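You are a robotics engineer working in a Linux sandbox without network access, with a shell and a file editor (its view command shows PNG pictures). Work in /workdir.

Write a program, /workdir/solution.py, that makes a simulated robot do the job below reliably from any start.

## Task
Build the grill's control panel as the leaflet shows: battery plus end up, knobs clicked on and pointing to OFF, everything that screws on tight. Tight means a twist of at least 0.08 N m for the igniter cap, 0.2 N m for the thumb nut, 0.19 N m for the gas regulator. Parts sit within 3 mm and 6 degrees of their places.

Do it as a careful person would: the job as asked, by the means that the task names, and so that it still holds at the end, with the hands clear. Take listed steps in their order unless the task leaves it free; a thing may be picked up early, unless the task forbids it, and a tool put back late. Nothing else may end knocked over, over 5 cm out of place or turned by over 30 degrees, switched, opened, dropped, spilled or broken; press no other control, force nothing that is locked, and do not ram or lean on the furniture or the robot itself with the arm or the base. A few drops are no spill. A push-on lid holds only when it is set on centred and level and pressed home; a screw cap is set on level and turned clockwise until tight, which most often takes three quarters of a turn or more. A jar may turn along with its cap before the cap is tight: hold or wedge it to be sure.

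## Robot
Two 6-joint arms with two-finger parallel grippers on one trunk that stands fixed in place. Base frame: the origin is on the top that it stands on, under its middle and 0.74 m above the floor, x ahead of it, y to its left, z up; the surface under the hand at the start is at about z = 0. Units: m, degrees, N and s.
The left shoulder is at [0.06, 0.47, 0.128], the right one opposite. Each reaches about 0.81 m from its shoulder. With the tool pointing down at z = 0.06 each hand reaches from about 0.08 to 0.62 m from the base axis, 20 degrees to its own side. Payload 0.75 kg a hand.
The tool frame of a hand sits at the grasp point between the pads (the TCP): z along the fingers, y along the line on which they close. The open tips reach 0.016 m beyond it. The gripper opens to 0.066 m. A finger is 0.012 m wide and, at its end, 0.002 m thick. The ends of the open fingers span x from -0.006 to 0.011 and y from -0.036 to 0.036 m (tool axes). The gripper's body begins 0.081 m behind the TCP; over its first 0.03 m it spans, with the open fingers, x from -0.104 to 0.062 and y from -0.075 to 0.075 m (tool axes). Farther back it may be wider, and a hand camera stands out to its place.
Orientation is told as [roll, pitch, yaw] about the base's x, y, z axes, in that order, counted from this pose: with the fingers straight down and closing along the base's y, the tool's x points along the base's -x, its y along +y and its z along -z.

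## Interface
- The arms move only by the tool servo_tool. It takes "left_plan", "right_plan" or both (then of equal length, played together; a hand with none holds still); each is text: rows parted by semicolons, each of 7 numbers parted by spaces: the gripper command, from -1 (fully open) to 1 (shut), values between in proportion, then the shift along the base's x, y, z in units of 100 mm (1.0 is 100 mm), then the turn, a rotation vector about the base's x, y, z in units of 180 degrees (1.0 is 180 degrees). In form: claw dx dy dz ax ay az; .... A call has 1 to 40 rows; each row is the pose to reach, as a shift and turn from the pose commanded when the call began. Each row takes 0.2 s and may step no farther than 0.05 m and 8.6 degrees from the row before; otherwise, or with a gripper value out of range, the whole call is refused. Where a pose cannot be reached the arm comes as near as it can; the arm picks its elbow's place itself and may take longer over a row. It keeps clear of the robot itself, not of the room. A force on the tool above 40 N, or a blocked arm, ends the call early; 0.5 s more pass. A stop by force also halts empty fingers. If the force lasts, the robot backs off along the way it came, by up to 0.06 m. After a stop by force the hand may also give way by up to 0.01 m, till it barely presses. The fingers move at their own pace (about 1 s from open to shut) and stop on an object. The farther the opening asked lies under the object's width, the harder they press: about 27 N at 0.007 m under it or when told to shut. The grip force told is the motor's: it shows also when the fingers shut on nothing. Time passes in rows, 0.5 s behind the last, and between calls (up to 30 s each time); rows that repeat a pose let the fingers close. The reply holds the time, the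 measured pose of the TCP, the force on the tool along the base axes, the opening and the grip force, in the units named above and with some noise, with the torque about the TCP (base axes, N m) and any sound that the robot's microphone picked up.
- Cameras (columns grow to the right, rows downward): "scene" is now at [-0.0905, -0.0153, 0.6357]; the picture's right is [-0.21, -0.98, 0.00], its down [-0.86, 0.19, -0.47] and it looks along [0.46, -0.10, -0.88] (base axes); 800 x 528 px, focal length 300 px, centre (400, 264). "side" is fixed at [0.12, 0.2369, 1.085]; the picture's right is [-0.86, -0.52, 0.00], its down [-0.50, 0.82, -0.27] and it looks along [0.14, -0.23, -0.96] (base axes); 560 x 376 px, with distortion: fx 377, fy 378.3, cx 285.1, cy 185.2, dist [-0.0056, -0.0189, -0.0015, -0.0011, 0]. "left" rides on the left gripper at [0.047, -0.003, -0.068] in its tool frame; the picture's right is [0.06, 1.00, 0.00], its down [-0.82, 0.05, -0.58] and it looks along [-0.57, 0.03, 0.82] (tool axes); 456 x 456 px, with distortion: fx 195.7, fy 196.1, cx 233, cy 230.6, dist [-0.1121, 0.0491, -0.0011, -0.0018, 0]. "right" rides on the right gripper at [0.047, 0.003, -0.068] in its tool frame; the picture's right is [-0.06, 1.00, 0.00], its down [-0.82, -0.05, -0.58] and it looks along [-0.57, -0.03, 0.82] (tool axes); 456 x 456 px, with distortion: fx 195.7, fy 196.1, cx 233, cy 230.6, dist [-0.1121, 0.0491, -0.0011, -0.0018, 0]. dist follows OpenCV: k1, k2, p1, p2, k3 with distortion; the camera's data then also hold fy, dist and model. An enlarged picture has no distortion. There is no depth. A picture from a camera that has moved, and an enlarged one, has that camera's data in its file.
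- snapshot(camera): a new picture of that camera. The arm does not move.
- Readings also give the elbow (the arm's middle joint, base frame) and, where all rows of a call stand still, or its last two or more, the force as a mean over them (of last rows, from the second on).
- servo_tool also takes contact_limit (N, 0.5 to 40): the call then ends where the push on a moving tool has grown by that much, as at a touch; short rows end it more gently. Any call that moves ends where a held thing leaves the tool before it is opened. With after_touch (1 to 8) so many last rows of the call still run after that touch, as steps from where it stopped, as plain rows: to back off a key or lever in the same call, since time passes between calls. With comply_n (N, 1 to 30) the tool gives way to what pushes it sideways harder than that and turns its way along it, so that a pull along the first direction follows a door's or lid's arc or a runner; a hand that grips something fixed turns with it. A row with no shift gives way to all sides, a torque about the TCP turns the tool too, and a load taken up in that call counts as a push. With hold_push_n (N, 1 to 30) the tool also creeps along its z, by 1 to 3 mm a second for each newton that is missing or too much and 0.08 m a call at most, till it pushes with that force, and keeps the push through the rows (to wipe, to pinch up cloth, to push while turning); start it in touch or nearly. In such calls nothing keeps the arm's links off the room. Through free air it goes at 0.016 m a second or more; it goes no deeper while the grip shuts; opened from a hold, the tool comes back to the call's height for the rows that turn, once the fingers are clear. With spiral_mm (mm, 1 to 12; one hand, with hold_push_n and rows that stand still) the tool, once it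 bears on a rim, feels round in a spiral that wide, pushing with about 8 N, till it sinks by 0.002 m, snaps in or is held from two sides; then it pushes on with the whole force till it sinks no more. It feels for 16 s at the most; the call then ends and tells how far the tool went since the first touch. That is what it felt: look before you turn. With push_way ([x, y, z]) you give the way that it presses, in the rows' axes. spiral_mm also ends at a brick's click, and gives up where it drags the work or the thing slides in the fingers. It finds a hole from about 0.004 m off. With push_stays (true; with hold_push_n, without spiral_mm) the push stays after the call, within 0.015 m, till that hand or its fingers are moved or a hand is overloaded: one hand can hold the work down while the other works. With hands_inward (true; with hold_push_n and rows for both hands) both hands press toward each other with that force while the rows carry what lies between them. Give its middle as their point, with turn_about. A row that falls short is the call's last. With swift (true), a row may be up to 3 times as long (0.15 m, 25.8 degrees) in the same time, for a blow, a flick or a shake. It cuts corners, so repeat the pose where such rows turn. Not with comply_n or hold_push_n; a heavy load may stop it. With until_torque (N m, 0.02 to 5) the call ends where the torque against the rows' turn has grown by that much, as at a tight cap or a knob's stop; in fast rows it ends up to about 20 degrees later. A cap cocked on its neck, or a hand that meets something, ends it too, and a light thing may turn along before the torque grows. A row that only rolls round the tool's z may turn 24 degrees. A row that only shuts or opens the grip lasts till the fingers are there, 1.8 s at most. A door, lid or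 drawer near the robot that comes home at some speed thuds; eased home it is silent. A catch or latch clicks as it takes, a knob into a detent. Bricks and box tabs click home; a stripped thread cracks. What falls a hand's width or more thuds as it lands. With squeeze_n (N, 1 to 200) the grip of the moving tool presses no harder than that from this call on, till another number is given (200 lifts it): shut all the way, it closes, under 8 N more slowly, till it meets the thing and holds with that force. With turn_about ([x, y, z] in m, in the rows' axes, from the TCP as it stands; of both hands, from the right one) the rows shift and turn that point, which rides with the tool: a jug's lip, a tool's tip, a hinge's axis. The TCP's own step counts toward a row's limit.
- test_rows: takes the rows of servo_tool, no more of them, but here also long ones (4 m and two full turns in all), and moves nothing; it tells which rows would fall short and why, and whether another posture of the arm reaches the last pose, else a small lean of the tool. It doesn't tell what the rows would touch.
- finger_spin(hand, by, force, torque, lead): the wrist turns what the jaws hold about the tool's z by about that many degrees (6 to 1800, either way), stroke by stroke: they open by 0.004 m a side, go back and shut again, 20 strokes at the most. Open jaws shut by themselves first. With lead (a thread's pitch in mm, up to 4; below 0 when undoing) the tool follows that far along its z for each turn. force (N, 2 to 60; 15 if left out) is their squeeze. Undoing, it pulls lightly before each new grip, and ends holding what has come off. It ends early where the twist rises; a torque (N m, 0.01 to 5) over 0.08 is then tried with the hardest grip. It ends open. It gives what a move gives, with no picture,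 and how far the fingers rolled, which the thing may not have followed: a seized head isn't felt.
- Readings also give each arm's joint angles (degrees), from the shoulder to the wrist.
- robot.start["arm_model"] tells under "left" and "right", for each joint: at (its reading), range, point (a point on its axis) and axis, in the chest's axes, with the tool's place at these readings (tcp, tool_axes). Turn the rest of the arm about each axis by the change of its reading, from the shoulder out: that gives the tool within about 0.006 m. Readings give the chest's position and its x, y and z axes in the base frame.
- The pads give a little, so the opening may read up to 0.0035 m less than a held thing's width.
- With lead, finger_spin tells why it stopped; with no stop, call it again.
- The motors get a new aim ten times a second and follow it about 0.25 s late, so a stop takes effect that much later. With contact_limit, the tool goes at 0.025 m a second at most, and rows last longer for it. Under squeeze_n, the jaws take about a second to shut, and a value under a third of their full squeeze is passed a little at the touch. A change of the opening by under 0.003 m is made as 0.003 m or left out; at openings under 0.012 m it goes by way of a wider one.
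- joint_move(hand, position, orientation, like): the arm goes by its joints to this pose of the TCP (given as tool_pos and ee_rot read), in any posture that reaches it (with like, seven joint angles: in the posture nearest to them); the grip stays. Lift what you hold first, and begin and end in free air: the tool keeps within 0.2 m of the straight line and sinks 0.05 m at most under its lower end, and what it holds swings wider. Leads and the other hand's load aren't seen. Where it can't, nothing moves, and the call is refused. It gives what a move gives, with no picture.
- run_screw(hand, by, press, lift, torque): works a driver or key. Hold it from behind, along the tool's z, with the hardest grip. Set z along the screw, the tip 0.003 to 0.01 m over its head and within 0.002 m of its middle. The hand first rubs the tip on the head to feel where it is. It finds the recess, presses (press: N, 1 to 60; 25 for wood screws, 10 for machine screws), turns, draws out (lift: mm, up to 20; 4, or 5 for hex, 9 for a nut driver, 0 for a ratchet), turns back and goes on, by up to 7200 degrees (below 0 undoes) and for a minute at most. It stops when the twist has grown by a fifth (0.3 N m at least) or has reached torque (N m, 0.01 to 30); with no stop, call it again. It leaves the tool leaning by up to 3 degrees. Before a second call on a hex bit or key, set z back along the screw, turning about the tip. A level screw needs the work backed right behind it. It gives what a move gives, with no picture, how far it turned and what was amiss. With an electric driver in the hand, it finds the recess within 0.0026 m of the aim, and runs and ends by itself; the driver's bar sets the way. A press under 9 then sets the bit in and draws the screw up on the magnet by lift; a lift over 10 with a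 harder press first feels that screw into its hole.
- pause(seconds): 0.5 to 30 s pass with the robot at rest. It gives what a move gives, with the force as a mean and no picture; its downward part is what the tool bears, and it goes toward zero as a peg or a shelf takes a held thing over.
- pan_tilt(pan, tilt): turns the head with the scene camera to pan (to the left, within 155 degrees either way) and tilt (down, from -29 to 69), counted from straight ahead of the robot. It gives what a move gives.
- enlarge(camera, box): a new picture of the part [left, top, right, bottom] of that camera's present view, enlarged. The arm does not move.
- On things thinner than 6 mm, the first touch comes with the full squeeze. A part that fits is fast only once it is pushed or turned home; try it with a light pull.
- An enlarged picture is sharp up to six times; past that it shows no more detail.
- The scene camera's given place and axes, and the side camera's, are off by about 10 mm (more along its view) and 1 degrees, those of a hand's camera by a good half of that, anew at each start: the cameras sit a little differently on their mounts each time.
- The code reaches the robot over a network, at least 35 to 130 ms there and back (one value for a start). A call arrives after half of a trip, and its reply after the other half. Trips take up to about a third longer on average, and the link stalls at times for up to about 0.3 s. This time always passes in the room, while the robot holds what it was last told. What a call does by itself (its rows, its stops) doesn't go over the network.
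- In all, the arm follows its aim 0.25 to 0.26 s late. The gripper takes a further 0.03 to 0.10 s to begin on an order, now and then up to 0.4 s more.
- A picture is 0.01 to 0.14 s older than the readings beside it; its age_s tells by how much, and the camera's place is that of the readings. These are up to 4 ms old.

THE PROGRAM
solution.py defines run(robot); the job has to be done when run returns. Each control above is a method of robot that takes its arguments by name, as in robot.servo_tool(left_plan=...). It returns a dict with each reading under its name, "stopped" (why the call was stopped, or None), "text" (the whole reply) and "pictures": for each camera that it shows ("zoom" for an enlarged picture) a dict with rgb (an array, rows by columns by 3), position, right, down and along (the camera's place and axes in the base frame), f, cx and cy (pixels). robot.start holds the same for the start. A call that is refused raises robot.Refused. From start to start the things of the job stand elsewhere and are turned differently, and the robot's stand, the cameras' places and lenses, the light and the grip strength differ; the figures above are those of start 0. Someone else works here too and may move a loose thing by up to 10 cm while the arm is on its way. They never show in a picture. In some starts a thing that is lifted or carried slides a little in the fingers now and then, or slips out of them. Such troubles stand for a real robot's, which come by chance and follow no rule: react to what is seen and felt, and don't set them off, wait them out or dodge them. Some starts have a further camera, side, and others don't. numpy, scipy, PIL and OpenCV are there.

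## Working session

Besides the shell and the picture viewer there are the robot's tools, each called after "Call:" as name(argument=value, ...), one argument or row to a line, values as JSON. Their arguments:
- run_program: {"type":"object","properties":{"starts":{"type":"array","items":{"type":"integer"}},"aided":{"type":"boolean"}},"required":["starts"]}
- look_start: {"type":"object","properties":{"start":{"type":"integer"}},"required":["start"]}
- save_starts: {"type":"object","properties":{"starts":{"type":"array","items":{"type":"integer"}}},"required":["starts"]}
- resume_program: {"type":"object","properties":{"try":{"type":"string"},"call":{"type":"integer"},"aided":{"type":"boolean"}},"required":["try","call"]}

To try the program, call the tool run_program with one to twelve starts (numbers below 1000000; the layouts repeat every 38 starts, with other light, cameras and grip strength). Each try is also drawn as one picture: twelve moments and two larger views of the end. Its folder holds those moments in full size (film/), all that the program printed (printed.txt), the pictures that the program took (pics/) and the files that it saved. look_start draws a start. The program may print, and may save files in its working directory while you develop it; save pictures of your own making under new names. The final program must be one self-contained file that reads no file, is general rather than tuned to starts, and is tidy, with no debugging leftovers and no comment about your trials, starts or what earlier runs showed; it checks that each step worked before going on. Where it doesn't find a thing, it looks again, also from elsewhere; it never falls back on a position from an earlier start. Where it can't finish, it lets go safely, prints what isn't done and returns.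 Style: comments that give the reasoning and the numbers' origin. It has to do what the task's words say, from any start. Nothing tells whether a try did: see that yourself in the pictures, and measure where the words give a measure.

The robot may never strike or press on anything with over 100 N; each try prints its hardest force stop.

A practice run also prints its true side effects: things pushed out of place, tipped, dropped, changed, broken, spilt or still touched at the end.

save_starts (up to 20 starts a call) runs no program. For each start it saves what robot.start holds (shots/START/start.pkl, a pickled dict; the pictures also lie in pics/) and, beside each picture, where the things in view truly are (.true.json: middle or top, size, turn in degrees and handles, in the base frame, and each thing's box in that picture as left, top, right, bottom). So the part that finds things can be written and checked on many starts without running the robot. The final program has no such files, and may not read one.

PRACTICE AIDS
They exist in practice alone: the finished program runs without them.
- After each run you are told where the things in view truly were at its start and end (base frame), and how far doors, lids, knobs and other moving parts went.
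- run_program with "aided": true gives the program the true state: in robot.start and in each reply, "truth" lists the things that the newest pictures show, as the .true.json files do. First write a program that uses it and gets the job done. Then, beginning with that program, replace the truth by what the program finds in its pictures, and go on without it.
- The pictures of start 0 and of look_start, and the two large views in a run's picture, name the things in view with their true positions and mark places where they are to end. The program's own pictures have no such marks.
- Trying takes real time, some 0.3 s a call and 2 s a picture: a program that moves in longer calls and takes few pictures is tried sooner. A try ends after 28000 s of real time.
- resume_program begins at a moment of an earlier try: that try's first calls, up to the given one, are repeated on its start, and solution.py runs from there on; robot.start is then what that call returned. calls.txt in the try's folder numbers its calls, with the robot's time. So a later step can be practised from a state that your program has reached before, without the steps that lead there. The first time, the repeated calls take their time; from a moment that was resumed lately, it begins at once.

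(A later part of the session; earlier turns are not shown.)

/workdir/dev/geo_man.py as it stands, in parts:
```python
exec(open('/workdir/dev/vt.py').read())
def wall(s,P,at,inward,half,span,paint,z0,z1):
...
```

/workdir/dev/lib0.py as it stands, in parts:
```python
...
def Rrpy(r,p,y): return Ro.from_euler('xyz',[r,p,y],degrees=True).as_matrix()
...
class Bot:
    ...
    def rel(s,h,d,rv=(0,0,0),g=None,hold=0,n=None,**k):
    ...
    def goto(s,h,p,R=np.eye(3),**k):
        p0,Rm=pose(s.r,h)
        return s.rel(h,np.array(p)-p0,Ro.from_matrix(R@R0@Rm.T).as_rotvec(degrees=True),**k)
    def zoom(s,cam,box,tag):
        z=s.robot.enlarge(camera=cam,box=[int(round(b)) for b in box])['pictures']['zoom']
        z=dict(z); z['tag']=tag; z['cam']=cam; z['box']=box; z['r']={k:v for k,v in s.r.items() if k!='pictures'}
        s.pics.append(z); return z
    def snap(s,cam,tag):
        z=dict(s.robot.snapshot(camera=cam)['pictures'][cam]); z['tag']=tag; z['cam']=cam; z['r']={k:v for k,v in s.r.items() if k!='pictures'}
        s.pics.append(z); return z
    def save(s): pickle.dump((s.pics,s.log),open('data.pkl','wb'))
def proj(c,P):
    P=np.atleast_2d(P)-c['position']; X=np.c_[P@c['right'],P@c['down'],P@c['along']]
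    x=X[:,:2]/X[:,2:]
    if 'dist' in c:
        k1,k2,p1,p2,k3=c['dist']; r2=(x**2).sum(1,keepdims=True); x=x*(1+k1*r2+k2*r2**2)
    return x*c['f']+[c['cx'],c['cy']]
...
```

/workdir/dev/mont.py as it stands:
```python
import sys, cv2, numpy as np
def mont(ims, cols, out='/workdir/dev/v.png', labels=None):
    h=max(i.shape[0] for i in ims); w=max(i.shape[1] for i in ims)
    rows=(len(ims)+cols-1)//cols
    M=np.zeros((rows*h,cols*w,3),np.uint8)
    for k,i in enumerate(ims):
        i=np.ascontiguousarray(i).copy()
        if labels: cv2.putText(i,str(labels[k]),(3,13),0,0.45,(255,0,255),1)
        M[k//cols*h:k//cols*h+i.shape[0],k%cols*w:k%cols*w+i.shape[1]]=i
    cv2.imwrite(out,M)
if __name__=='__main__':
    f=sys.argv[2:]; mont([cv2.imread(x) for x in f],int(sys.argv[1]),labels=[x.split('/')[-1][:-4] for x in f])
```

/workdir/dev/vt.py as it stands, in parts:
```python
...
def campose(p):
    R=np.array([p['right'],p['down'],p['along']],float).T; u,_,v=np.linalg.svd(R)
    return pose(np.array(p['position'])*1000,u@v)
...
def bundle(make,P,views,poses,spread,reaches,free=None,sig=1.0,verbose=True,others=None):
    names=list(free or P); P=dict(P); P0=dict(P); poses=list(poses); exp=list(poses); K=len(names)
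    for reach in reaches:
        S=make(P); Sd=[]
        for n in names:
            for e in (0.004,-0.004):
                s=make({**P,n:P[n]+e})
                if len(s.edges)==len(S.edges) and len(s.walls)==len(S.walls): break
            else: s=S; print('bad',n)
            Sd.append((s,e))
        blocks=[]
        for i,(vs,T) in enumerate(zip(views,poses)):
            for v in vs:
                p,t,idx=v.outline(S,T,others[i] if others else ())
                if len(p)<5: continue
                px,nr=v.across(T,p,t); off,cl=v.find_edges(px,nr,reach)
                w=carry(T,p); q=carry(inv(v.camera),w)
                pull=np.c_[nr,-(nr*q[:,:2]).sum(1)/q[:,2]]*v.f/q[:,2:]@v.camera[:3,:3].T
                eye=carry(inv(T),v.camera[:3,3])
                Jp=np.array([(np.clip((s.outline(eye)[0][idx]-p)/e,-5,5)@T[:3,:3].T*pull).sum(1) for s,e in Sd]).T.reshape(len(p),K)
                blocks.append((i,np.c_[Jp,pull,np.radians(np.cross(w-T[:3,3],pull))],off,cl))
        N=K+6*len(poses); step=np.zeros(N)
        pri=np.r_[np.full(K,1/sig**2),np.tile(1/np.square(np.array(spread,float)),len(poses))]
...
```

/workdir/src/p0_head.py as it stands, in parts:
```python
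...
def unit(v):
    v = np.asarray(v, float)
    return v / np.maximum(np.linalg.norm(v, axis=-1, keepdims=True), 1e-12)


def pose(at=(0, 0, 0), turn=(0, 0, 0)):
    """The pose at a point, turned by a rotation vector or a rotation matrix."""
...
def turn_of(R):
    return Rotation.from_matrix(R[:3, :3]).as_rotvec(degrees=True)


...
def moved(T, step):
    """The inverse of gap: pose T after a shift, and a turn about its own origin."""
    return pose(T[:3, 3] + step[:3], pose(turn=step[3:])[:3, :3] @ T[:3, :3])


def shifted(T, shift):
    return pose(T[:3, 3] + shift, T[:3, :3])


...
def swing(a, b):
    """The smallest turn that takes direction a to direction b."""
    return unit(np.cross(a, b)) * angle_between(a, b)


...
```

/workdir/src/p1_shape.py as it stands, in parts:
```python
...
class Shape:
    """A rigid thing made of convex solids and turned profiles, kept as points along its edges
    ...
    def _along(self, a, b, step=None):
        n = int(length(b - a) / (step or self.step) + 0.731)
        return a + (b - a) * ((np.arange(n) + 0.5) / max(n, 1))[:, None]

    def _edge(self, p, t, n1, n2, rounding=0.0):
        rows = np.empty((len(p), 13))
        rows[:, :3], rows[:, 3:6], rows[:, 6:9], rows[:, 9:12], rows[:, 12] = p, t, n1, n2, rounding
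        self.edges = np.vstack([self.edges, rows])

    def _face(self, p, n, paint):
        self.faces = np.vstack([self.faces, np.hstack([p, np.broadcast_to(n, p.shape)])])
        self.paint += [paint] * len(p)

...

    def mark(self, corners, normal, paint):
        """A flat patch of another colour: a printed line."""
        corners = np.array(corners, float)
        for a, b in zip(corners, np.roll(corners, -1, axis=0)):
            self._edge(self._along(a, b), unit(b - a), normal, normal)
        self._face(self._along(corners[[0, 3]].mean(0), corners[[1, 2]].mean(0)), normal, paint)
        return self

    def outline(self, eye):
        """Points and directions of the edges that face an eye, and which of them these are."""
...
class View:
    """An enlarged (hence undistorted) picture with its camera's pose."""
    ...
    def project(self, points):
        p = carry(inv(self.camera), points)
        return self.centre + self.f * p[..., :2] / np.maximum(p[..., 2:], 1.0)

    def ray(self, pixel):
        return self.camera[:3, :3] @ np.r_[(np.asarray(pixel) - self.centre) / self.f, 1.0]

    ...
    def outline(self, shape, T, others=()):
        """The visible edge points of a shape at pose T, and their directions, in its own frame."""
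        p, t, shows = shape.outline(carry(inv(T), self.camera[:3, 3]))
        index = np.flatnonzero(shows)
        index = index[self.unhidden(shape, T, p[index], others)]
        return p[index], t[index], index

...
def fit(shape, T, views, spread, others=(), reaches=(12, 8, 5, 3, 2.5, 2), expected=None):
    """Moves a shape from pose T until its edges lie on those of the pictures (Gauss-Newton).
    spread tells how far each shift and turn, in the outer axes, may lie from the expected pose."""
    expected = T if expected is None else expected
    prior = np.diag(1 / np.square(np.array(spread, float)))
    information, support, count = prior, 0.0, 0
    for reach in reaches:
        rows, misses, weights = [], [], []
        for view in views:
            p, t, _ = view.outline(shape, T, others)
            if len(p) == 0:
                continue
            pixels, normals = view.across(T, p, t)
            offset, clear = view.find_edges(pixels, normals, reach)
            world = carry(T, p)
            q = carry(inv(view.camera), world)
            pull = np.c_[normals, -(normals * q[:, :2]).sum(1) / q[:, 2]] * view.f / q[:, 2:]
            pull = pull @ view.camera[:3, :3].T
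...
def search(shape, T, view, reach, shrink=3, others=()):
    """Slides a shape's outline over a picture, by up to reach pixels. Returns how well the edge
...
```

```bash
cd /workdir; cat > solution.py <<'EOF'
import sys; sys.path.insert(0,'/workdir/dev')
from lib0 import *
def run(robot):
    b=Bot(robot)
    man=[t for t in robot.start['truth'] if t['name']=='gas manifold'][0]['centre']
    b.goto('left',[0.3,0.4,0.25]); b.goto('right',[0.3,-0.4,0.25])
    for h,sg in (('left',1),('right',-1)):
        b.goto(h,[0.33,sg*0.4,0.15])
        for g in (-1,-0.5,0,0.5,1):
            b.rel(h,[0,0,0],g=g,hold=5)
            b.zoom(h,[0,0,456,456],f'{h}F{g}')
            b.zoom(h,[113,110,353,350],f'{h}G{g}')
            print(h,g,b.r[h+'_width'],b.r[h+'_finger_force'])
        c=[man[0],man[1]+sg*0.14,0.115]
        b.goto(h,np.array(c)+[0,0,0.03],g=-1); b.goto(h,c,Rrpy(0,0,-120*sg))
        for k in range(7):
            b.goto(h,c,Rrpy(0,0,-(120-k*35)*sg),hold=1)
            b.zoom(h,[0,0,456,456],f'{h}R{k}')
            b.zoom(h,[100,10,366,276],f'{h}S{k}')
        b.goto(h,[0.3,sg*0.4,0.25])
    for h,sg in (('left',1),):
        for k,yaw in enumerate((0,-90)):
            b.goto(h,[0.2,0.15,0.3],Rrpy(0,0,yaw)@Rrpy(0,-40*(k==0),0))
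            s=b.snap('scene',f'sc{k}s'); u=proj(s,np.array(b.r[h+'_tool_pos'])+[0,0,0.05])[0]
            b.zoom('scene',[u[0]-150,u[1]-100,u[0]+150,u[1]+100],f'sc{k}')
    b.save()
EOF
```

```text
(no output)
```

Call:
run_program(
  starts=[38,1,2],
  aided=true,
)

```text
start 38: the program ran to its end; ended at 79 s after 88 calls; force stops 0; side effects: none; picture: runs/006_start38/film.png
truly, at the start (base frame, m): gas manifold middle [0.334, -0.022, 0.036], turned -88.0 degrees; gas valve middle [0.107, 0.174, 0.031], turned -41.0 degrees; knob bezel middle [0.062, 0.322, 0.007], turned -112.0 degrees; gas valve middle [0.218, 0.005, 0.031], turned 135.0 degrees; knob bezel middle [0.258, -0.274, 0.007], turned 110.0 degrees; gas valve middle [0.296, 0.287, 0.031], turned -85.0 degrees; knob bezel middle [0.128, -0.364, 0.007], turned 174.0 degrees; spark igniter middle [0.379, 0.234, 0.026], turned 108.0 degrees; igniter battery middle [0.239, -0.059, 0.025], turned 58.0 degrees; front panel middle [0.515, 0.11, 0.007], turned 82.0 degrees; burner knob middle [0.451, -0.195, 0.013], turned -26.0 degrees; burner knob middle [0.473, -0.383, 0.013], turned -172.0 degrees; burner knob middle [0.311, -0.393, 0.013], turned 17.0 degrees; thumb nut middle [0.385, -0.269, 0.008], turned 143.0 degrees; thumb nut middle [0.381, -0.533, 0.008], turned 136.0 degrees; igniter cap middle [0.108, 0.005, 0.015], turned -161.0 degrees
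truly, at the end (base frame, m): gas manifold middle [0.334, -0.022, 0.036], turned -88.0 degrees; gas valve middle [0.107, 0.174, 0.031], turned -41.0 degrees; knob bezel middle [0.062, 0.322, 0.007], turned -112.0 degrees; gas valve middle [0.218, 0.005, 0.031], turned 135.0 degrees; knob bezel middle [0.258, -0.274, 0.007], turned 110.0 degrees; gas valve middle [0.296, 0.287, 0.031], turned -85.0 degrees; knob bezel middle [0.128, -0.363, 0.007], turned 174.0 degrees; spark igniter middle [0.379, 0.234, 0.026], turned 108.0 degrees; igniter battery middle [0.239, -0.059, 0.025], turned 58.0 degrees; front panel middle [0.515, 0.11, 0.007], turned 82.0 degrees; burner knob middle [0.451, -0.195, 0.013], turned -26.0 degrees; burner knob middle [0.473, -0.383, 0.013], turned -172.0 degrees; burner knob middle [0.311, -0.393, 0.013], turned 17.0 degrees; thumb nut middle [0.385, -0.269, 0.008], turned 143.0 degrees; thumb nut middle [0.381, -0.533, 0.008], turned 136.0 degrees; igniter cap middle [0.108, 0.005, 0.015], turned -161.0 degrees
left -1 0.066 0.1
left -0.5 0.0499 0.1
left 0 0.033 0.2
left 0.5 0.0161 0.0
left 1 0.0 25.2
right -1 0.066 0.1
right -0.5 0.0499 0.1
right 0 0.033 0.1
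right 0.5 0.0169 0.0
right 1 0.0 26.2

start 1: the program ran to its end; ended at 75 s after 88 calls; force stops 0; side effects: none; picture: runs/006_start1/film.png
truly, at the start (base frame, m): gas manifold middle [0.333, -0.084, 0.036], turned -92.0 degrees; gas valve middle [0.248, 0.221, 0.031], turned -92.0 degrees; knob bezel middle [0.266, 0.383, 0.007], turned 21.0 degrees; gas valve middle [0.486, 0.2, 0.031], turned -30.0 degrees; knob bezel middle [0.378, 0.167, 0.007], turned 20.0 degrees; gas valve middle [0.223, 0.131, 0.031], turned -148.0 degrees; knob bezel middle [0.084, -0.059, 0.007], turned -33.0 degrees; spark igniter middle [0.106, 0.194, 0.026], turned -73.0 degrees; igniter battery middle [0.184, -0.09, 0.025], turned -98.0 degrees; front panel middle [0.462, -0.027, 0.007], turned -89.0 degrees; burner knob middle [0.31, -0.396, 0.013], turned 44.0 degrees; burner knob middle [0.475, -0.429, 0.013], turned -109.0 degrees; burner knob middle [0.259, -0.456, 0.013], turned -9.0 degrees; thumb nut middle [0.538, -0.078, 0.008], turned -33.0 degrees; thumb nut middle [0.16, 0.006, 0.008], turned -49.0 degrees; igniter cap middle [0.175, -0.342, 0.015], turned -43.0 degrees
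truly, at the end (base frame, m): gas manifold middle [0.333, -0.084, 0.036], turned -92.0 degrees; gas valve middle [0.248, 0.221, 0.031], turned -92.0 degrees; knob bezel middle [0.266, 0.383, 0.007], turned 21.0 degrees; gas valve middle [0.486, 0.2, 0.031], turned -30.0 degrees; knob bezel middle [0.378, 0.167, 0.007], turned 20.0 degrees; gas valve middle [0.223, 0.131, 0.031], turned -148.0 degrees; knob bezel middle [0.084, -0.059, 0.007], turned -33.0 degrees; spark igniter middle [0.106, 0.194, 0.026], turned -73.0 degrees; igniter battery middle [0.184, -0.09, 0.025], turned -98.0 degrees; front panel middle [0.462, -0.027, 0.007], turned -89.0 degrees; burner knob middle [0.31, -0.396, 0.013], turned 44.0 degrees; burner knob middle [0.475, -0.429, 0.013], turned -109.0 degrees; burner knob middle [0.259, -0.456, 0.013], turned -9.0 degrees; thumb nut middle [0.538, -0.078, 0.008], turned -33.0 degrees; thumb nut middle [0.16, 0.006, 0.008], turned -49.0 degrees; igniter cap middle [0.175, -0.342, 0.015], turned -43.0 degrees
left -1 0.0659 0.2
left -0.5 0.05 0.0
left 0 0.0331 0.0
left 0.5 0.0158 0.1
left 1 0.0 18.4
right -1 0.0659 0.1
right -0.5 0.05 0.1
right 0 0.0331 0.1
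right 0.5 0.0169 0.1
right 1 0.0 17.9

start 2: the program ran to its end; ended at 73 s after 88 calls; force stops 0; side effects: none; picture: runs/006_start2/film.png
truly, at the start (base frame, m): gas manifold middle [0.325, -0.086, 0.036], turned -91.0 degrees; gas valve middle [0.078, 0.336, 0.031], turned 116.0 degrees; knob bezel middle [0.096, -0.022, 0.007], turned 15.0 degrees; gas valve middle [0.161, 0.149, 0.031], turned 119.0 degrees; knob bezel middle [0.232, 0.199, 0.007], turned -96.0 degrees; gas valve middle [0.523, 0.284, 0.031], turned 3.0 degrees; knob bezel middle [0.446, 0.171, 0.007], turned 143.0 degrees; spark igniter middle [0.297, 0.41, 0.026], turned -59.0 degrees; igniter battery middle [0.216, -0.348, 0.025], turned -132.0 degrees; front panel middle [0.473, -0.08, 0.007], turned -90.0 degrees; burner knob middle [0.215, -0.115, 0.013], turned 35.0 degrees; burner knob middle [0.149, -0.203, 0.013], turned -117.0 degrees; burner knob middle [0.284, -0.453, 0.013], turned 72.0 degrees; thumb nut middle [0.093, -0.254, 0.008], turned 114.0 degrees; thumb nut middle [0.202, 0.007, 0.008], turned 78.0 degrees; igniter cap middle [0.461, -0.408, 0.015], turned -48.0 degrees
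truly, at the end (base frame, m): gas manifold middle [0.325, -0.086, 0.036], turned -91.0 degrees; gas valve middle [0.078, 0.336, 0.031], turned 116.0 degrees; knob bezel middle [0.096, -0.022, 0.007], turned 15.0 degrees; gas valve middle [0.161, 0.149, 0.031], turned 119.0 degrees; knob bezel middle [0.232, 0.199, 0.007], turned -96.0 degrees; gas valve middle [0.523, 0.284, 0.031], turned 3.0 degrees; knob bezel middle [0.446, 0.171, 0.007], turned 143.0 degrees; spark igniter middle [0.297, 0.41, 0.026], turned -59.0 degrees; igniter battery middle [0.216, -0.348, 0.025], turned -132.0 degrees; front panel middle [0.473, -0.08, 0.007], turned -90.0 degrees; burner knob middle [0.215, -0.115, 0.013], turned 35.0 degrees; burner knob middle [0.149, -0.203, 0.013], turned -117.0 degrees; burner knob middle [0.284, -0.453, 0.013], turned 72.0 degrees; thumb nut middle [0.093, -0.254, 0.008], turned 114.0 degrees; thumb nut middle [0.202, 0.007, 0.008], turned 78.0 degrees; igniter cap middle [0.461, -0.408, 0.015], turned -48.0 degrees
left -1 0.0661 0.0
left -0.5 0.05 0.1
left 0 0.0329 0.0
left 0.5 0.0171 0.0
left 1 0.0 20.8
right -1 0.0661 0.0
right -0.5 0.05 0.0
right 0 0.0329 0.1
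right 0.5 0.0171 0.0
right 1 0.0 20.3
```

```bash
cd /workdir; python3 - <<'EOF'
import pickle,cv2,sys,numpy as np
sys.path.insert(0,'dev')
from mont import mont
pics,log=pickle.load(open('runs/006_start38/data.pkl','rb'))
d={p['tag']:p['rgb'][...,::-1] for p in pics}
pics,log=pickle.load(open('runs/006_start2/data.pkl','rb'))
e={p['tag']:p['rgb'][...,::-1] for p in pics}
g=lambda x:(255*(x/255.)**.55).astype(np.uint8)
mont([g(x) for x in [d['leftF-1'],d['leftF0'],d['leftF1'],d['leftG0.5'],d['rightF-1'],e['rightF0'],e['leftF0'],e['leftG0'],d['sc0'][36:492,170:626],d['sc1'][36:492,170:626],e['sc0'][36:492,170:626],e['sc1'][36:492,170:626]]],4)
EOF
```

```text
(no output)
```

View /workdir/dev/v.png

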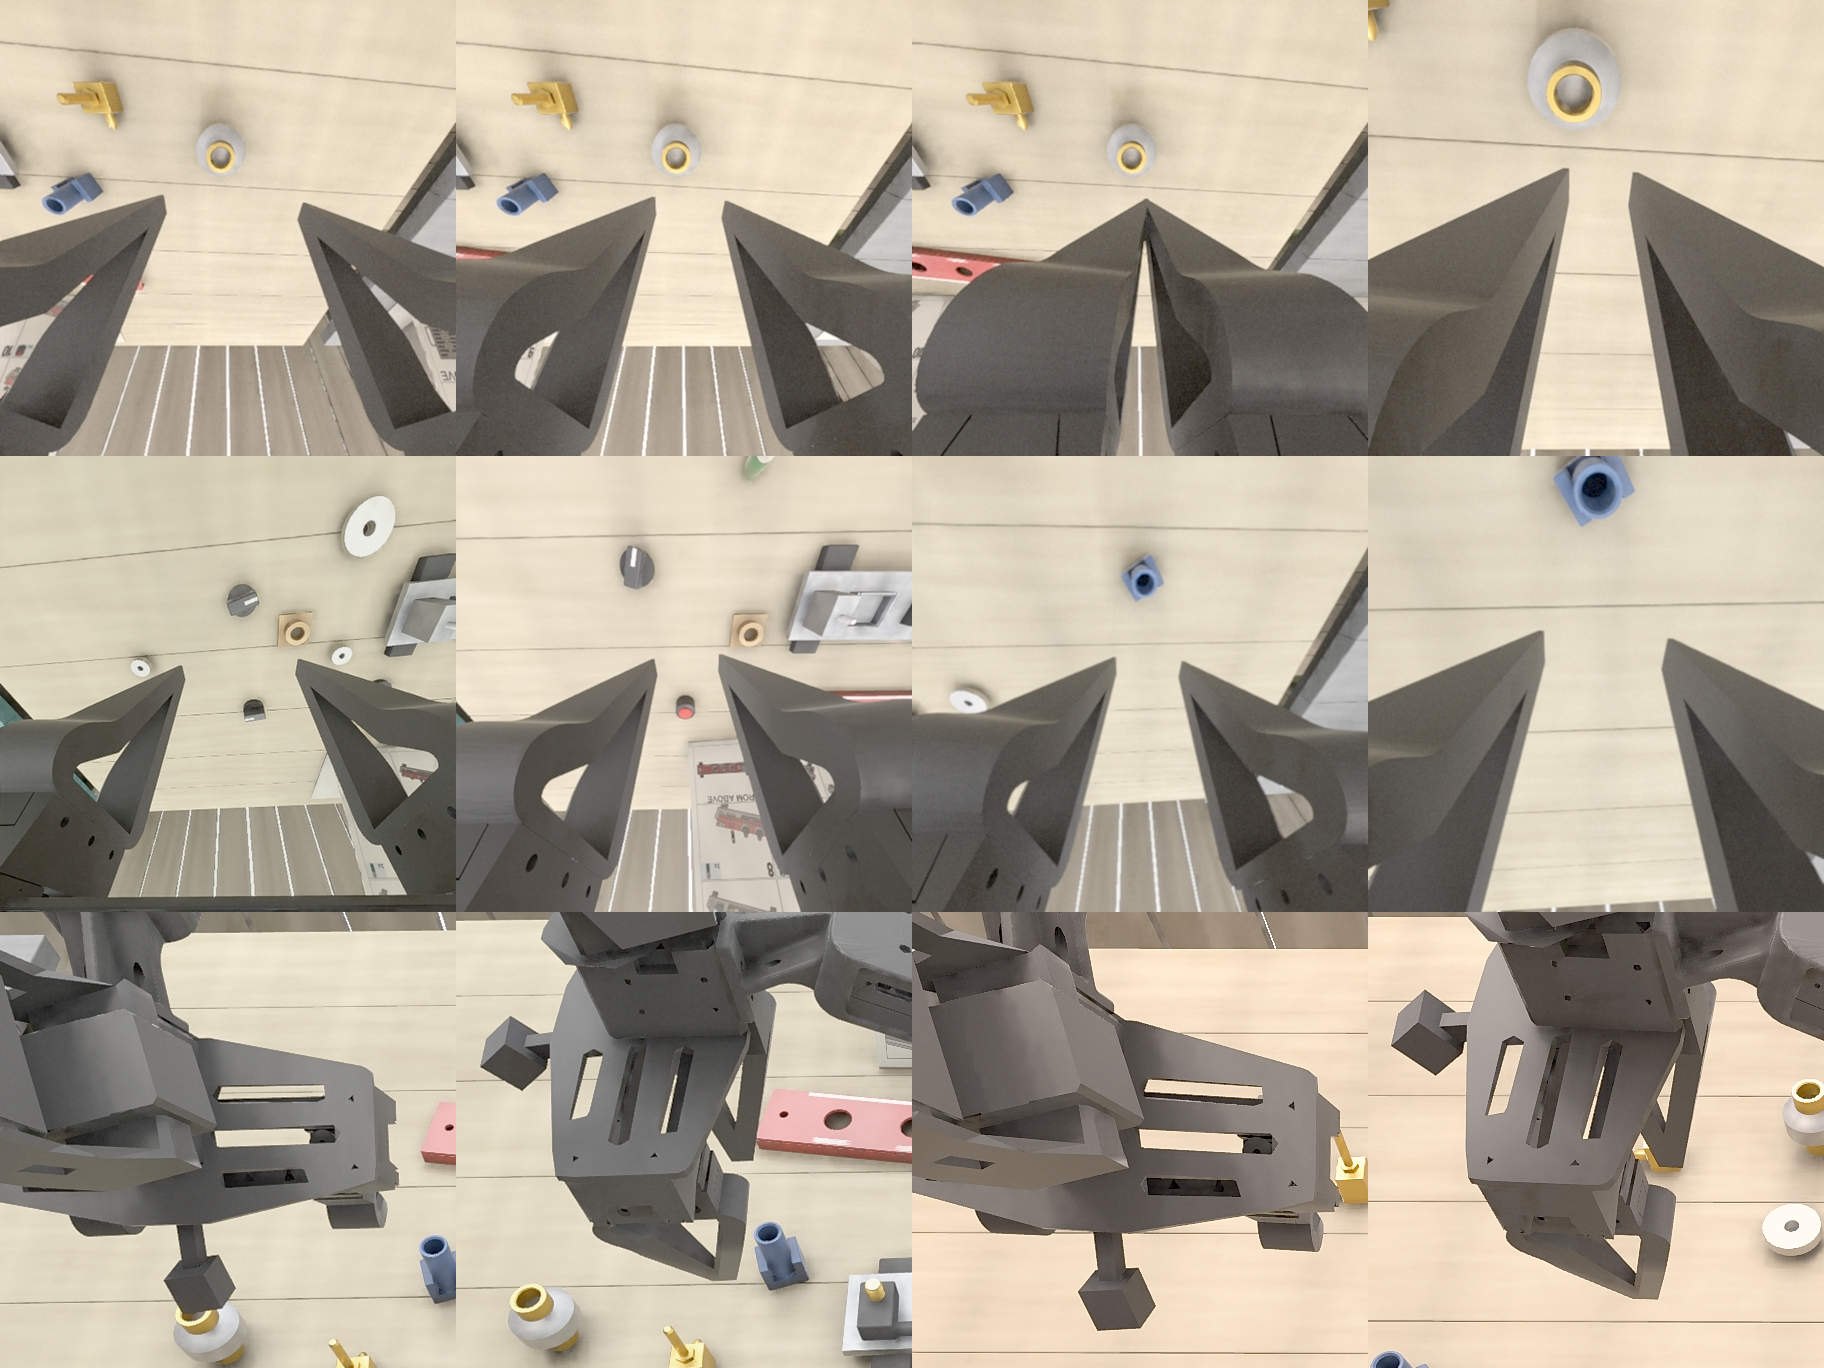

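```bash
cd /workdir; cat > dev/geo_roll.py <<'EOF'
exec(open('/workdir/dev/geo_man.py').read().split("if __name__")[0])
from scipy.optimize import least_squares
P,_=pickle.load(open('/workdir/dev/man.pkl','rb')); S=man(P)
def tool(r,h): return pose(np.array(r[h+'_tool_pos'])*1000,Rotation.from_euler('xyz',r[h+'_ee_rot'],degrees=True).as_matrix()@np.diag([-1.,1,-1]))
def findman(S,T0,vs,others=()):
    v=vs[0]; best=None
    for dz in (-16,-6,4,14):
        Tz=shifted(T0,(0,0,dz))
        sc,sh=search(S,Tz,v,45,2,others); c=v.size/2
        Rr=pose(turn=swing(v.ray(c),v.ray(c+sh))); e=pose(v.camera[:3,3])
        f=fit(S,e@Rr@inv(e)@Tz,[v],[8,8,8,3,3,3],others,reaches=(10,8,6,4,3,2))
        if best is None or f.support>best.support: best=f
    return fit(S,best.T,vs,[8,8,8,3,3,3],others,reaches=(5,4,3,2,2))
if __name__=='__main__':
  out={}
  for st in (38,1,2):
    pics,log=pickle.load(open(f'/workdir/runs/006_start{st}/data.pkl','rb')); d={p['tag']:p for p in pics}
    m=[t for t in pics[0]['r']['truth'] if t['name']=='gas manifold'][0]
    T0=pose((m['centre'][0]*1000,m['centre'][1]*1000,0),(0,0,m['yaw']))
    for h in('left','right'):
        Ns=[inv(tool(p['r'],h))@campose(p) for p in pics if p['cam']==h]
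        N=moved(Ns[0],np.mean([gap(Ns[0],n) for n in Ns],0)); print(st,h,'N',N[:3,3],turn_of(N))
        Fs=[];Ys=[];sup=[]
        for k in range(7):
            vs=[View(d[f'{h}{c}{k}'],campose(d[f'{h}{c}{k}'])) for c in 'RS']
            f=findman(S,T0,vs); sup.append(f.support)
            Fs.append(vs[0].camera@inv(N)); Ys.append(inv(vs[0].camera)@f.T)
        def res(x):
            Xm=moved(N,x[:6]); M=moved(T0,x[6:]); 
            return np.r_[np.concatenate([gap(M@inv(Y)@inv(Xm),F)*[1,1,1,3,3,3] for F,Y in zip(Fs,Ys)]),x[:6]*[.01,.01,.1,.01,.01,1]]
        r=least_squares(res,np.zeros(12),loss='soft_l1',f_scale=.3)
        print('  sup',np.round(sup,2),'X',r.x[:6],'E',r.x[6:]); print(r.fun[:42].reshape(7,6).T)
        out[st,h]=(N,r.x[:6])
  pickle.dump(out,open('/workdir/dev/roll.pkl','wb'))
EOF
time python3 dev/geo_roll.py
```

```text
38 left N [ 46.88  -2.94 -68.51] [-28.04 -26.47  83.64]
  sup [0.82 0.88 0.47 0.79 0.84 0.85 0.87] X [ 0.44 -1.53 -0.27 -0.33 -0.7   0.01] E [-5.49 -5.36  9.61 -1.55  0.13 -1.62]
[[ 0.17 -0.05 -0.24 -0.1   0.21  0.18 -0.16]
 [-0.03 -0.1   0.12 -0.1   0.28 -0.07 -0.03]
 [ 0.38  0.41  0.02 -0.07 -0.15 -0.24 -0.12]
 [ 0.22 -0.03 -0.39 -0.11 -0.21  0.08  0.89]
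 [-0.16 -0.16 -0.05 -0.03  0.46  0.45 -0.16]
 [ 0.05  0.15 -0.31 -0.07 -0.2   0.07  0.29]]
38 right N [ 44.04   2.75 -62.85] [-26.83 -28.56  90.25]
  sup [0.79 0.85 0.56 0.76 0.8  0.87 0.86] X [13.47 -4.77 -5.12 -0.1   0.64 -0.03] E [-1.55  1.02 -8.87  0.96 -1.99  0.9 ]
[[-1.55  0.03 -0.1  -0.14  0.36  0.22  0.09]
 [ 0.29  0.11 -0.35 -0.76 -0.53  0.22  0.74]
 [-0.32  0.03 -0.63 -0.21  0.1   0.53  0.67]
 [-0.4  -0.17  0.23  1.06  0.59 -0.08 -0.9 ]
 [-2.28  0.28 -0.54 -0.35  0.26  0.62  0.11]
 [ 0.19 -0.01  0.18 -0.01  0.12 -0.19 -0.47]]
1 left N [ 47.03  -2.59 -68.55] [-28.06 -26.5   83.66]
  sup [0.83 0.86 0.49 0.65 0.78 0.84 0.86] X [-0.1   2.71 -1.13  0.76 -0.3  -0.06] E [-17.65   0.6    7.12  -1.88   3.25  -4.02]
[[ 0.97 -0.07 -0.32 -0.25  0.64  0.14 -0.28]
 [ 0.04  0.02 -0.07 -3.71  0.48  0.41 -0.25]
 [ 0.58  0.3   0.17 -2.55 -0.24 -0.21  0.03]
 [-0.11  0.03 -0.07  7.8  -0.25 -0.26  0.32]
 [ 0.05  0.14 -0.11 -0.78  0.71  0.29 -0.52]
 [ 0.3  -0.08 -0.18  0.64 -0.39 -0.04  0.01]]
1 right N [ 46.76   2.68 -67.24] [-26.85 -28.56  90.22]
  sup [0.7  0.85 0.62 0.71 0.81 0.84 0.86] X [ 1.96 -7.69 -1.78 -0.13  0.18 -0.02] E [ 1.73 -5.94 -1.01 -0.61 -0.46 -0.79]
[[-0.95  0.14  0.29 -0.57 -0.25  0.37  0.21]
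 [ 0.27 -0.   -0.08 -0.12 -0.24  0.18  0.02]
 [ 0.25 -0.27 -0.2  -0.38 -0.03  0.28  0.36]
 [-0.71 -0.04  0.16  0.3   0.18 -0.3   0.01]
 [-2.01  0.21  0.09 -0.83 -0.12  0.5   0.22]
 [ 0.29  0.02  0.11 -0.11 -0.01  0.03 -0.47]]
2 left N [ 47.11  -2.6  -68.52] [-28.07 -26.51  83.68]
  sup [0.8  0.86 0.3  0.63 0.78 0.83 0.86] X [  3.95  -2.17 -13.98   0.35  -0.3   -0.  ] E [-3.37 -8.71 25.96 -3.05  2.21  2.66]
[[ 0.42  0.07 -0.68  0.25 -0.13 -0.13  0.01]
 [ 0.11  0.14 -5.34 -3.69  0.15  0.34  0.01]
 [ 0.21  0.62 -2.29 -1.96  0.16  0.06 -0.05]
 [-0.17 -0.47 12.7   8.24 -0.6  -0.32  1.16]
 [ 0.14 -0.32  0.02  0.89  0.03 -0.68  0.04]
 [-0.39  0.36 -6.57  0.78 -0.31  0.18  0.09]]
2 right N [ 46.85   2.69 -67.42] [-26.84 -28.6   90.25]
  sup [0.72 0.84 0.58 0.69 0.82 0.85 0.84] X [ 2.62 -0.97 -5.85 -0.45  0.58 -0.06] E [ 8.77 -0.01  3.98  0.65 -2.16 -2.45]
[[-2.38  0.04  0.04 -0.11 -0.04  0.66  0.09]
 [ 0.81 -0.12 -0.06 -0.36 -0.28  0.12  0.31]
 [ 0.8  -0.13 -0.46 -0.26  0.04  0.23  0.06]
 [-2.16 -0.17  0.16  0.64  0.45 -0.17 -0.09]
 [-5.35  0.46 -0.16 -0.48 -0.13  1.04  0.55]
 [ 0.24  0.08 -0.13  0.08  0.04 -0.02 -0.43]]
real	0m11.451s
user	0m11.415s
sys	0m0.117s
```

```bash
cd /workdir; cat > dev/t2.py <<'EOF'
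exec(open('/workdir/dev/geo_roll.py').read().split("if __name__")[0])
for st,h in ((38,'right'),(2,'right'),(2,'left')):
    pics,log=pickle.load(open(f'/workdir/runs/006_start{st}/data.pkl','rb'))
    for p in [p for p in pics if p['cam']==h][::3]:
        n=inv(tool(p['r'],h))@campose(p); print(st,p['tag'],n[:3,3],turn_of(n),p['r'][h+'_joint angles'],p['age_s'])
for st in (0,1,2,3,38):
    d=pickle.load(open(f'/workdir/shots/{st}/start.pkl','rb'))
    for h in('left','right'):
        n=inv(tool(d,h))@campose(d['pictures'][h]); print(st,h,n[:3,3],turn_of(n),d['pictures'][h]['f'],d['pictures'][h]['cx'],d['pictures'][h]['cy'])
EOF
python3 dev/t2.py
```

```text
Traceback (most recent call last):
  File "/workdir/dev/t2.py", line 1, in <module>
    exec(open('/workdir/dev/geo_roll.py').read().split("if __name__")[0])
    ~~~~^^^^^^^^^^^^^^^^^^^^^^^^^^^^^^^^^^^^^^^^^^^^^^^^^^^^^^^^^^^^^^^^^
  File "<string>", line 1
    exec(open('/workdir/dev/geo_man.py').read().split("
                                                      ^
SyntaxError: unterminated string literal (detected at line 1)
```

```bash
cd /workdir; sed -i 's/^if __name__==.__main__.:/#MAIN\nif True:/' dev/geo_man.py dev/geo_roll.py; sed -i '1s/split("if __name__")/split("\\n#MAIN")/' dev/geo_roll.py dev/geo_man2.py dev/t2.py; python3 dev/t2.py
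```

```text
38 rightF-1 [ 44.15   2.83 -62.77] [-26.78 -28.52  90.18] [13.9, -13.5, 0.0, 119.0, 0.2, 74.1, 13.8] 0.055
38 rightG-0.5 [ 44.26   2.73 -62.58] [-26.73 -28.55  90.16] [13.9, -13.5, 0.0, 119.1, 0.2, 73.9, 13.8] 0.043
38 rightF0.5 [ 43.96   2.69 -62.8 ] [-26.79 -28.51  90.28] [13.9, -13.4, 0.0, 119.2, 0.1, 73.9, 13.8] 0.025
38 rightG1 [ 43.97   2.79 -62.73] [-26.79 -28.6   90.24] [13.9, -13.4, 0.0, 119.2, 0.0, 73.9, 13.8] 0.033
38 rightR1 [ 43.94   3.07 -63.  ] [-26.86 -28.43  90.24] [48.9, 13.9, 0.0, 94.8, -1.0, 72.6, -36.5] 0.042
38 rightS2 [ 43.93   2.74 -62.74] [-26.83 -28.46  90.22] [49.0, 13.7, 0.0, 94.2, -1.2, 72.9, -0.6] 0.029
38 rightR4 [ 44.05   2.86 -62.82] [-26.82 -28.63  90.24] [49.0, 13.2, 0.0, 94.1, -1.5, 72.6, 69.7] 0.042
38 rightS5 [ 44.1    2.43 -62.87] [-26.85 -28.73  90.5 ] [49.0, 13.2, 0.0, 94.1, -1.1, 72.6, 103.9] 0.039
2 rightF-1 [ 46.91   2.65 -67.3 ] [-26.8  -28.59  90.27] [13.9, -13.9, 0.0, 119.1, 0.2, 74.4, 13.8] 0.122
2 rightG-0.5 [ 46.91   2.65 -67.3 ] [-26.8  -28.61  90.25] [13.9, -13.9, 0.0, 119.1, 0.2, 74.3, 13.8] 0.112
2 rightF0.5 [ 46.53   2.74 -67.62] [-26.91 -28.64  90.24] [13.9, -13.9, 0.0, 119.3, 0.1, 74.2, 13.8] 0.119
2 rightG1 [ 46.63   2.74 -67.52] [-26.85 -28.65  90.22] [13.9, -13.9, 0.0, 119.3, 0.1, 74.2, 13.8] 0.109
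2 rightR1 [ 47.46   2.43 -67.44] [-26.75 -28.53  90.23] [43.2, 4.2, 0.0, 107.0, -1.0, 68.9, -41.5] 0.111
2 rightS2 [ 46.94   2.45 -67.33] [-26.77 -28.58  90.21] [43.2, 4.0, 0.0, 107.1, -0.8, 69.3, -6.6] 0.1
2 rightR4 [ 46.58   3.04 -67.56] [-26.89 -28.64  90.28] [43.0, 4.0, 0.0, 106.9, -0.8, 69.6, 63.2] 0.111
2 rightS5 [ 46.72   2.84 -67.14] [-26.93 -28.6   90.25] [43.0, 4.0, 0.0, 106.9, -0.9, 69.3, 98.4] 0.101
2 leftF-1 [ 47.06  -2.44 -68.55] [-28.05 -26.56  83.68] [14.4, -13.9, 0.0, 119.3, 0.3, 74.4, 14.1] 0.11
2 leftG-0.5 [ 47.18  -2.54 -68.47] [-28.1  -26.57  83.68] [14.4, -13.9, 0.0, 119.4, 0.3, 74.4, 14.1] 0.11
2 leftF0.5 [ 47.08  -2.44 -68.57] [-28.08 -26.49  83.71] [14.5, -13.9, 0.0, 119.5, 0.2, 74.3, 14.2] 0.127
2 leftG1 [ 46.98  -2.32 -68.47] [-27.99 -26.54  83.69] [14.5, -13.9, 0.0, 119.5, 0.2, 74.3, 14.2] 0.127
2 leftR1 [ 47.42  -2.89 -68.48] [-28.16 -26.55  83.69] [57.9, 29.7, 0.0, 70.0, -1.0, 81.4, -27.3] 0.127
2 leftS2 [ 47.47  -2.66 -68.54] [-28.12 -26.53  83.68] [57.9, 29.1, 0.0, 70.0, -1.4, 81.4, 8.1] 0.116
2 leftR4 [ 46.89  -2.56 -68.88] [-27.98 -26.54  83.7 ] [58.1, 29.0, 0.0, 69.5, -1.4, 81.5, 78.0] 0.13
2 leftS5 [ 46.91  -2.58 -68.51] [-28.02 -26.46  83.63] [57.9, 29.0, 0.0, 70.1, -1.0, 81.2, 113.3] 0.119
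0 left [ 47.69  -2.97 -68.45] [-28.17 -26.36  83.65] 195.7 233.0 230.6
0 right [ 47.1    3.19 -67.24] [-26.92 -28.46  90.2 ] 195.7 233.0 230.6
1 left [ 47.1   -2.34 -68.65] [-28.03 -26.51  83.65] 195.7 233.0 230.6
1 right [ 46.72   2.63 -67.35] [-26.83 -28.59  90.26] 195.7 233.0 230.6
2 left [ 47.16  -2.49 -68.61] [-28.04 -26.49  83.72] 195.7 233.0 230.6
2 right [ 46.64   2.49 -67.08] [-26.92 -28.62  90.22] 195.7 233.0 230.6
3 left [ 47.19  -2.89 -68.35] [-27.96 -26.46  83.66] 195.7 233.0 230.6
3 right [ 46.59   3.05 -67.25] [-26.73 -28.49  90.28] 195.7 233.0 230.6
38 left [ 46.77  -3.07 -68.54] [-28.   -26.45  83.63] 195.7 233.0 230.6
38 right [ 44.27   2.54 -62.88] [-26.85 -28.58  90.19] 195.7 233.0 230.6
```

```bash
cd /workdir; python3 - <<'EOF'
import re
s=open('src/p1_shape.py').read()
s=s.replace('''    def mark(self, corners, normal, paint):
        """A flat patch of another colour: a printed line."""
        corners = np.array(corners, float)
        for a, b in zip(corners, np.roll(corners, -1, axis=0)):
            self._edge(self._along(a, b), unit(b - a), normal, normal)
        self._face(self._along(corners[[0, 3]].mean(0), corners[[1, 2]].mean(0)), normal, paint)
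        return self
''','''    def line(self, points, normal):
        """A drawn outline that shows from the normal's side."""
        points = np.array(points, float)
        for a, b in zip(points[:-1], points[1:]):
            self._edge(self._along(a, b), unit(b - a), normal, normal)
        return self

    def stripe(self, xs, ys, z, paint):
        """A printed stripe along x on a top face."""
        (x0, x1), (y0, y1) = xs, ys
        self._face(self._along(*np.array([(x, (y0 + y1) / 2, z) for x in xs])), Z, paint)
        return self.line([(x0, y0, z), (x1, y0, z), (x1, y1, z), (x0, y1, z), (x0, y0, z)], Z)
''')
s=s.replace('''        for view in views:
            p, t, _ = view.outline(shape, T, others)''','''        for view, part in zip(views, shape if isinstance(shape, list) else itertools.repeat(shape)):
            p, t, _ = view.outline(part, T, others)''')
open('src/p1_shape.py','w').write(s)
EOF
cat > dev/geo_fing.py <<'EOF'
exec(open('/workdir/dev/geo_roll.py').read().split("\n#MAIN")[0])
from scipy.optimize import least_squares
def finger(P,sg):
    s=Shape(0.6); g=lambda n,z:(P[n+'x'],sg*P[n+'y'],z)
    A=g('a',16); B=(P['ax'],sg*P['by'],16); C=(P['cx'],sg*P['by'],16)
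    s.line([g('e',-8),A,B,C,g('d',-40)],unit((1,0,-1)))
    G=g('g',P['gz']); s.line([g('h',-12),G,g('i',-35)],unit((1,0,-1)))
    return s
#MAIN
roll=pickle.load(open('/workdir/dev/roll.pkl','rb'))
pics,log=pickle.load(open('/workdir/runs/006_start38/data.pkl','rb')); d={p['tag']:p for p in pics}
N,x=roll[38,'left']; Xm=moved(N,x)
def tri(obs):
    A=np.zeros((3,3));b=np.zeros(3)
    for tag,sg,px in obs:
        v=View(d[tag],Xm); r=unit(v.ray(px)); o=Xm[:3,3]-Y*sg*d[tag]['r']['left_width']*500
        m=np.array([1,sg,1]); r=r*m; o=o*m
        Pm=np.eye(3)-np.outer(r,r); A+=Pm; b+=Pm@o
    return np.linalg.solve(A,b)
print('A',tri([('leftF-1',-1,(162,196)),('leftF-1',1,(304,203))]))
print('C',tri([('leftF-1',-1,(166,212)),('leftF-1',1,(299,219))]))
print('D',tri([('leftF-1',-1,(75,438)),('leftF0',-1,(144,438))]))
print('E',tri([('leftF0',-1,(95,243)),('leftF0',1,(368,257))]))
print('G',tri([('leftF-1',-1,(152,228)),('leftF-1',1,(314,236))]))
print('I',tri([('leftF-1',-1,(60,428)),('leftF0',-1,(134,428))]))
print('H',tri([('leftF0',-1,(128,290)),('leftF0',1,(330,297))]))
mont([cv2.resize((255*(d[t]['rgb'][150:456,:,::-1]/255.)**.5).astype(np.uint8),None,fx=2,fy=2,interpolation=cv2.INTER_CUBIC) for t in ('leftF-1','leftF0')],2)
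EOF
python3 dev/geo_fing.py
```

```text
A [ 6.86  1.31 11.66]
C [ 1.22 -1.28  6.14]
D [-22.31   5.17 -61.97]
E [  4.44  30.5  -21.67]
G [ 2.87 -0.25 -9.19]
I [-16.14   6.49 -61.05]
H [-20.27  26.18 -21.61]
```

View /workdir/dev/v.png

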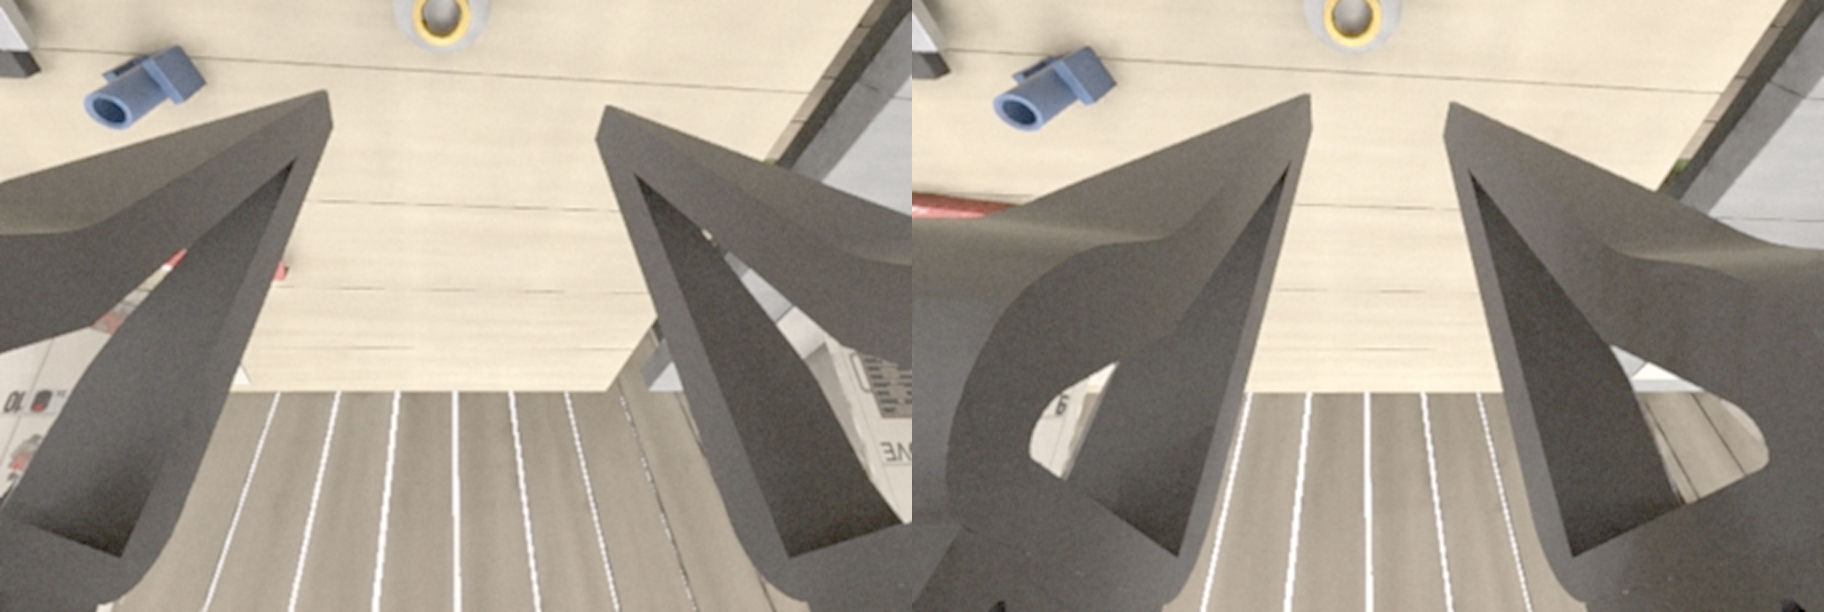

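```bash
cd /workdir; python3 - <<'EOF'
s=open('dev/vt.py').read()
s=s.replace('''        S=make(P); Sd=[]
        for n in names:
            for e in (0.004,-0.004):
                s=make({**P,n:P[n]+e})
                if len(s.edges)==len(S.edges) and len(s.walls)==len(S.walls): break
            else: s=S; print('bad',n)
            Sd.append((s,e))
''','''        cache={}
        def get(key):
            if key not in cache:
                mk=(lambda Q:make(Q)) if key is None else (lambda Q:make(Q,key))
                S=mk(P); Sd=[]
                for n in names:
                    for e in (0.004,-0.004):
                        s=mk({**P,n:P[n]+e})
                        if len(s.edges)==len(S.edges) and len(s.walls)==len(S.walls): break
                    else: s=S; print('bad',n)
                    Sd.append((s,e))
                cache[key]=S,Sd
            return cache[key]
''').replace('''            for v in vs:
                p,t,idx=v.outline(S''','''            for v in vs:
                S,Sd=get(getattr(v,'key',None))
                p,t,idx=v.outline(S''')
open('dev/vt.py','w').write(s)
EOF
cat > dev/geo_fing.py <<'EOF'
exec(open('/workdir/dev/geo_roll.py').read().split("\n#MAIN")[0])
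def finger(P,w):
    s=Shape(0.6)
    for sg in(-1,1):
        g=lambda n,z:(P[n+'x'],sg*(P[n+'y']+w/2),z)
        A=g('a',16); B=(P['ax'],sg*(P['by']+w/2),16); C=(P['cx'],sg*(P['cy']+w/2),P['cz'])
        s.line([g('e',-14),A,B,C,g('d',-50)],unit((1,0,-1)))
        G=g('g',P['gz']); s.line([g('h',-20),G,g('i',P['iz']),g('j',P['iz'])],unit((1,0,-1)))
    return s
#MAIN
roll=pickle.load(open('/workdir/dev/roll.pkl','rb'))
pics,log=pickle.load(open('/workdir/runs/006_start38/data.pkl','rb')); d={p['tag']:p for p in pics}
N,x=roll[38,'left']; Xm=moved(N,x)
obs=dict(B=[(327,91),(607,106),(1309,95),(1451,102)],C=[(332,127),(597,140),(1311,130),(1443,137)],G=[(295,161),(635,173),(1290,163),(1470,172)],I=[(122,556),(791,557),(1179,556),(1574,556)])
def res(x):
    r=[x[:6]*[1,.1,1,1,3,.1]]; C=moved(Xm,x[:6])
    for k,(n,o) in enumerate(obs.items()):
        p=x[6+3*k:9+3*k]
        for (u,v),tag,sg in zip(o,['leftF-1']*2+['leftF0']*2,(-1,1,-1,1)):
            w=d[tag]['r']['left_width']*1000
            r.append(View.project(vv(tag,C),np.array([p[0],sg*(p[1]+w/2),p[2]]))-[(u%912)/2-.25,v/2+149.75])
    return np.concatenate(r)
V={t:View(d[t],Xm) for t in('leftF-1','leftF0')}
def vv(t,C): V[t].camera=C; return V[t]
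r=least_squares(res,np.r_[np.zeros(6),[5,0,16,-3,0,16,0,0,0,-16,0,-60]]); print(r.x.reshape(-1,3),np.abs(r.fun).max())
C=moved(Xm,r.x[:6])
def plane(tag,sg,a,b):
    v=vv(tag,C); w=d[tag]['r']['left_width']*1000; f=lambda q:v.ray([(q[0]%912)/2-.25,q[1]/2+149.75])
    n=unit(np.cross(f(a),f(b)))*[1,sg,1]; o=(C[:3,3]-Y*sg*w/2)*[1,sg,1]; return n,n@o
def lin(pl,z):
    A=np.array([n[:2] for n,c in pl]); b=np.array([c-n[2]*z for n,c in pl]); return np.linalg.lstsq(A,b,rcond=None)[0]
pl=[plane('leftF-1',-1,(321,92),(0,183)),plane('leftF-1',1,(613,108),(911,212)),plane('leftF0',-1,(1303,95),(1010,215)),plane('leftF0',1,(1457,104),(1730,230))]
print('AE',lin(pl,16),lin(pl,-14))
pl=[plane('leftF-1',-1,(332,127),(165,530)),plane('leftF-1',1,(597,140),(745,530)),plane('leftF0',-1,(1311,130),(1208,530)),plane('leftF0',1,(1443,137),(1540,530))]
print('CD',lin(pl,16),lin(pl,-50))
pl=[plane('leftF-1',-1,(295,161),(140,287)),plane('leftF-1',1,(635,173),(790,298)),plane('leftF0',-1,(1290,163),(1185,325)),plane('leftF0',1,(1470,172),(1595,325))]
print('GH',lin(pl,-3),lin(pl,-20))
pl=[plane('leftF-1',-1,(122,556),(20,522)),plane('leftF-1',1,(791,557),(890,525)),plane('leftF0',-1,(1179,556),(1070,482)),plane('leftF0',1,(1574,556),(1690,502))]
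print('IJ',pl)
EOF
python3 dev/geo_fing.py
```

```text
[[ -0.    -0.09   0.  ]
 [ -0.15   0.     0.12]
 [  7.54   0.44  10.82]
 [ -1.46   0.08   9.51]
 [  1.28   2.19  -8.02]
 [-17.27   7.25 -60.81]] 0.6255170274892521
AE [5.04 2.42] [13.25 10.76]
CD [ 0.28 -0.39] [-19.49   5.15]
GH [0.22 1.68] [4.45 2.78]
IJ [(array([ 0.01, -0.2 ,  0.98]), np.float64(-61.223782505878916)), (array([ 0.  ,  0.18, -0.98]), np.float64(61.09844991576566)), (array([ 0.01, -0.37,  0.93]), np.float64(-59.27575531460318)), (array([-0.  ,  0.26, -0.96]), np.float64(60.644283968683666))]
```

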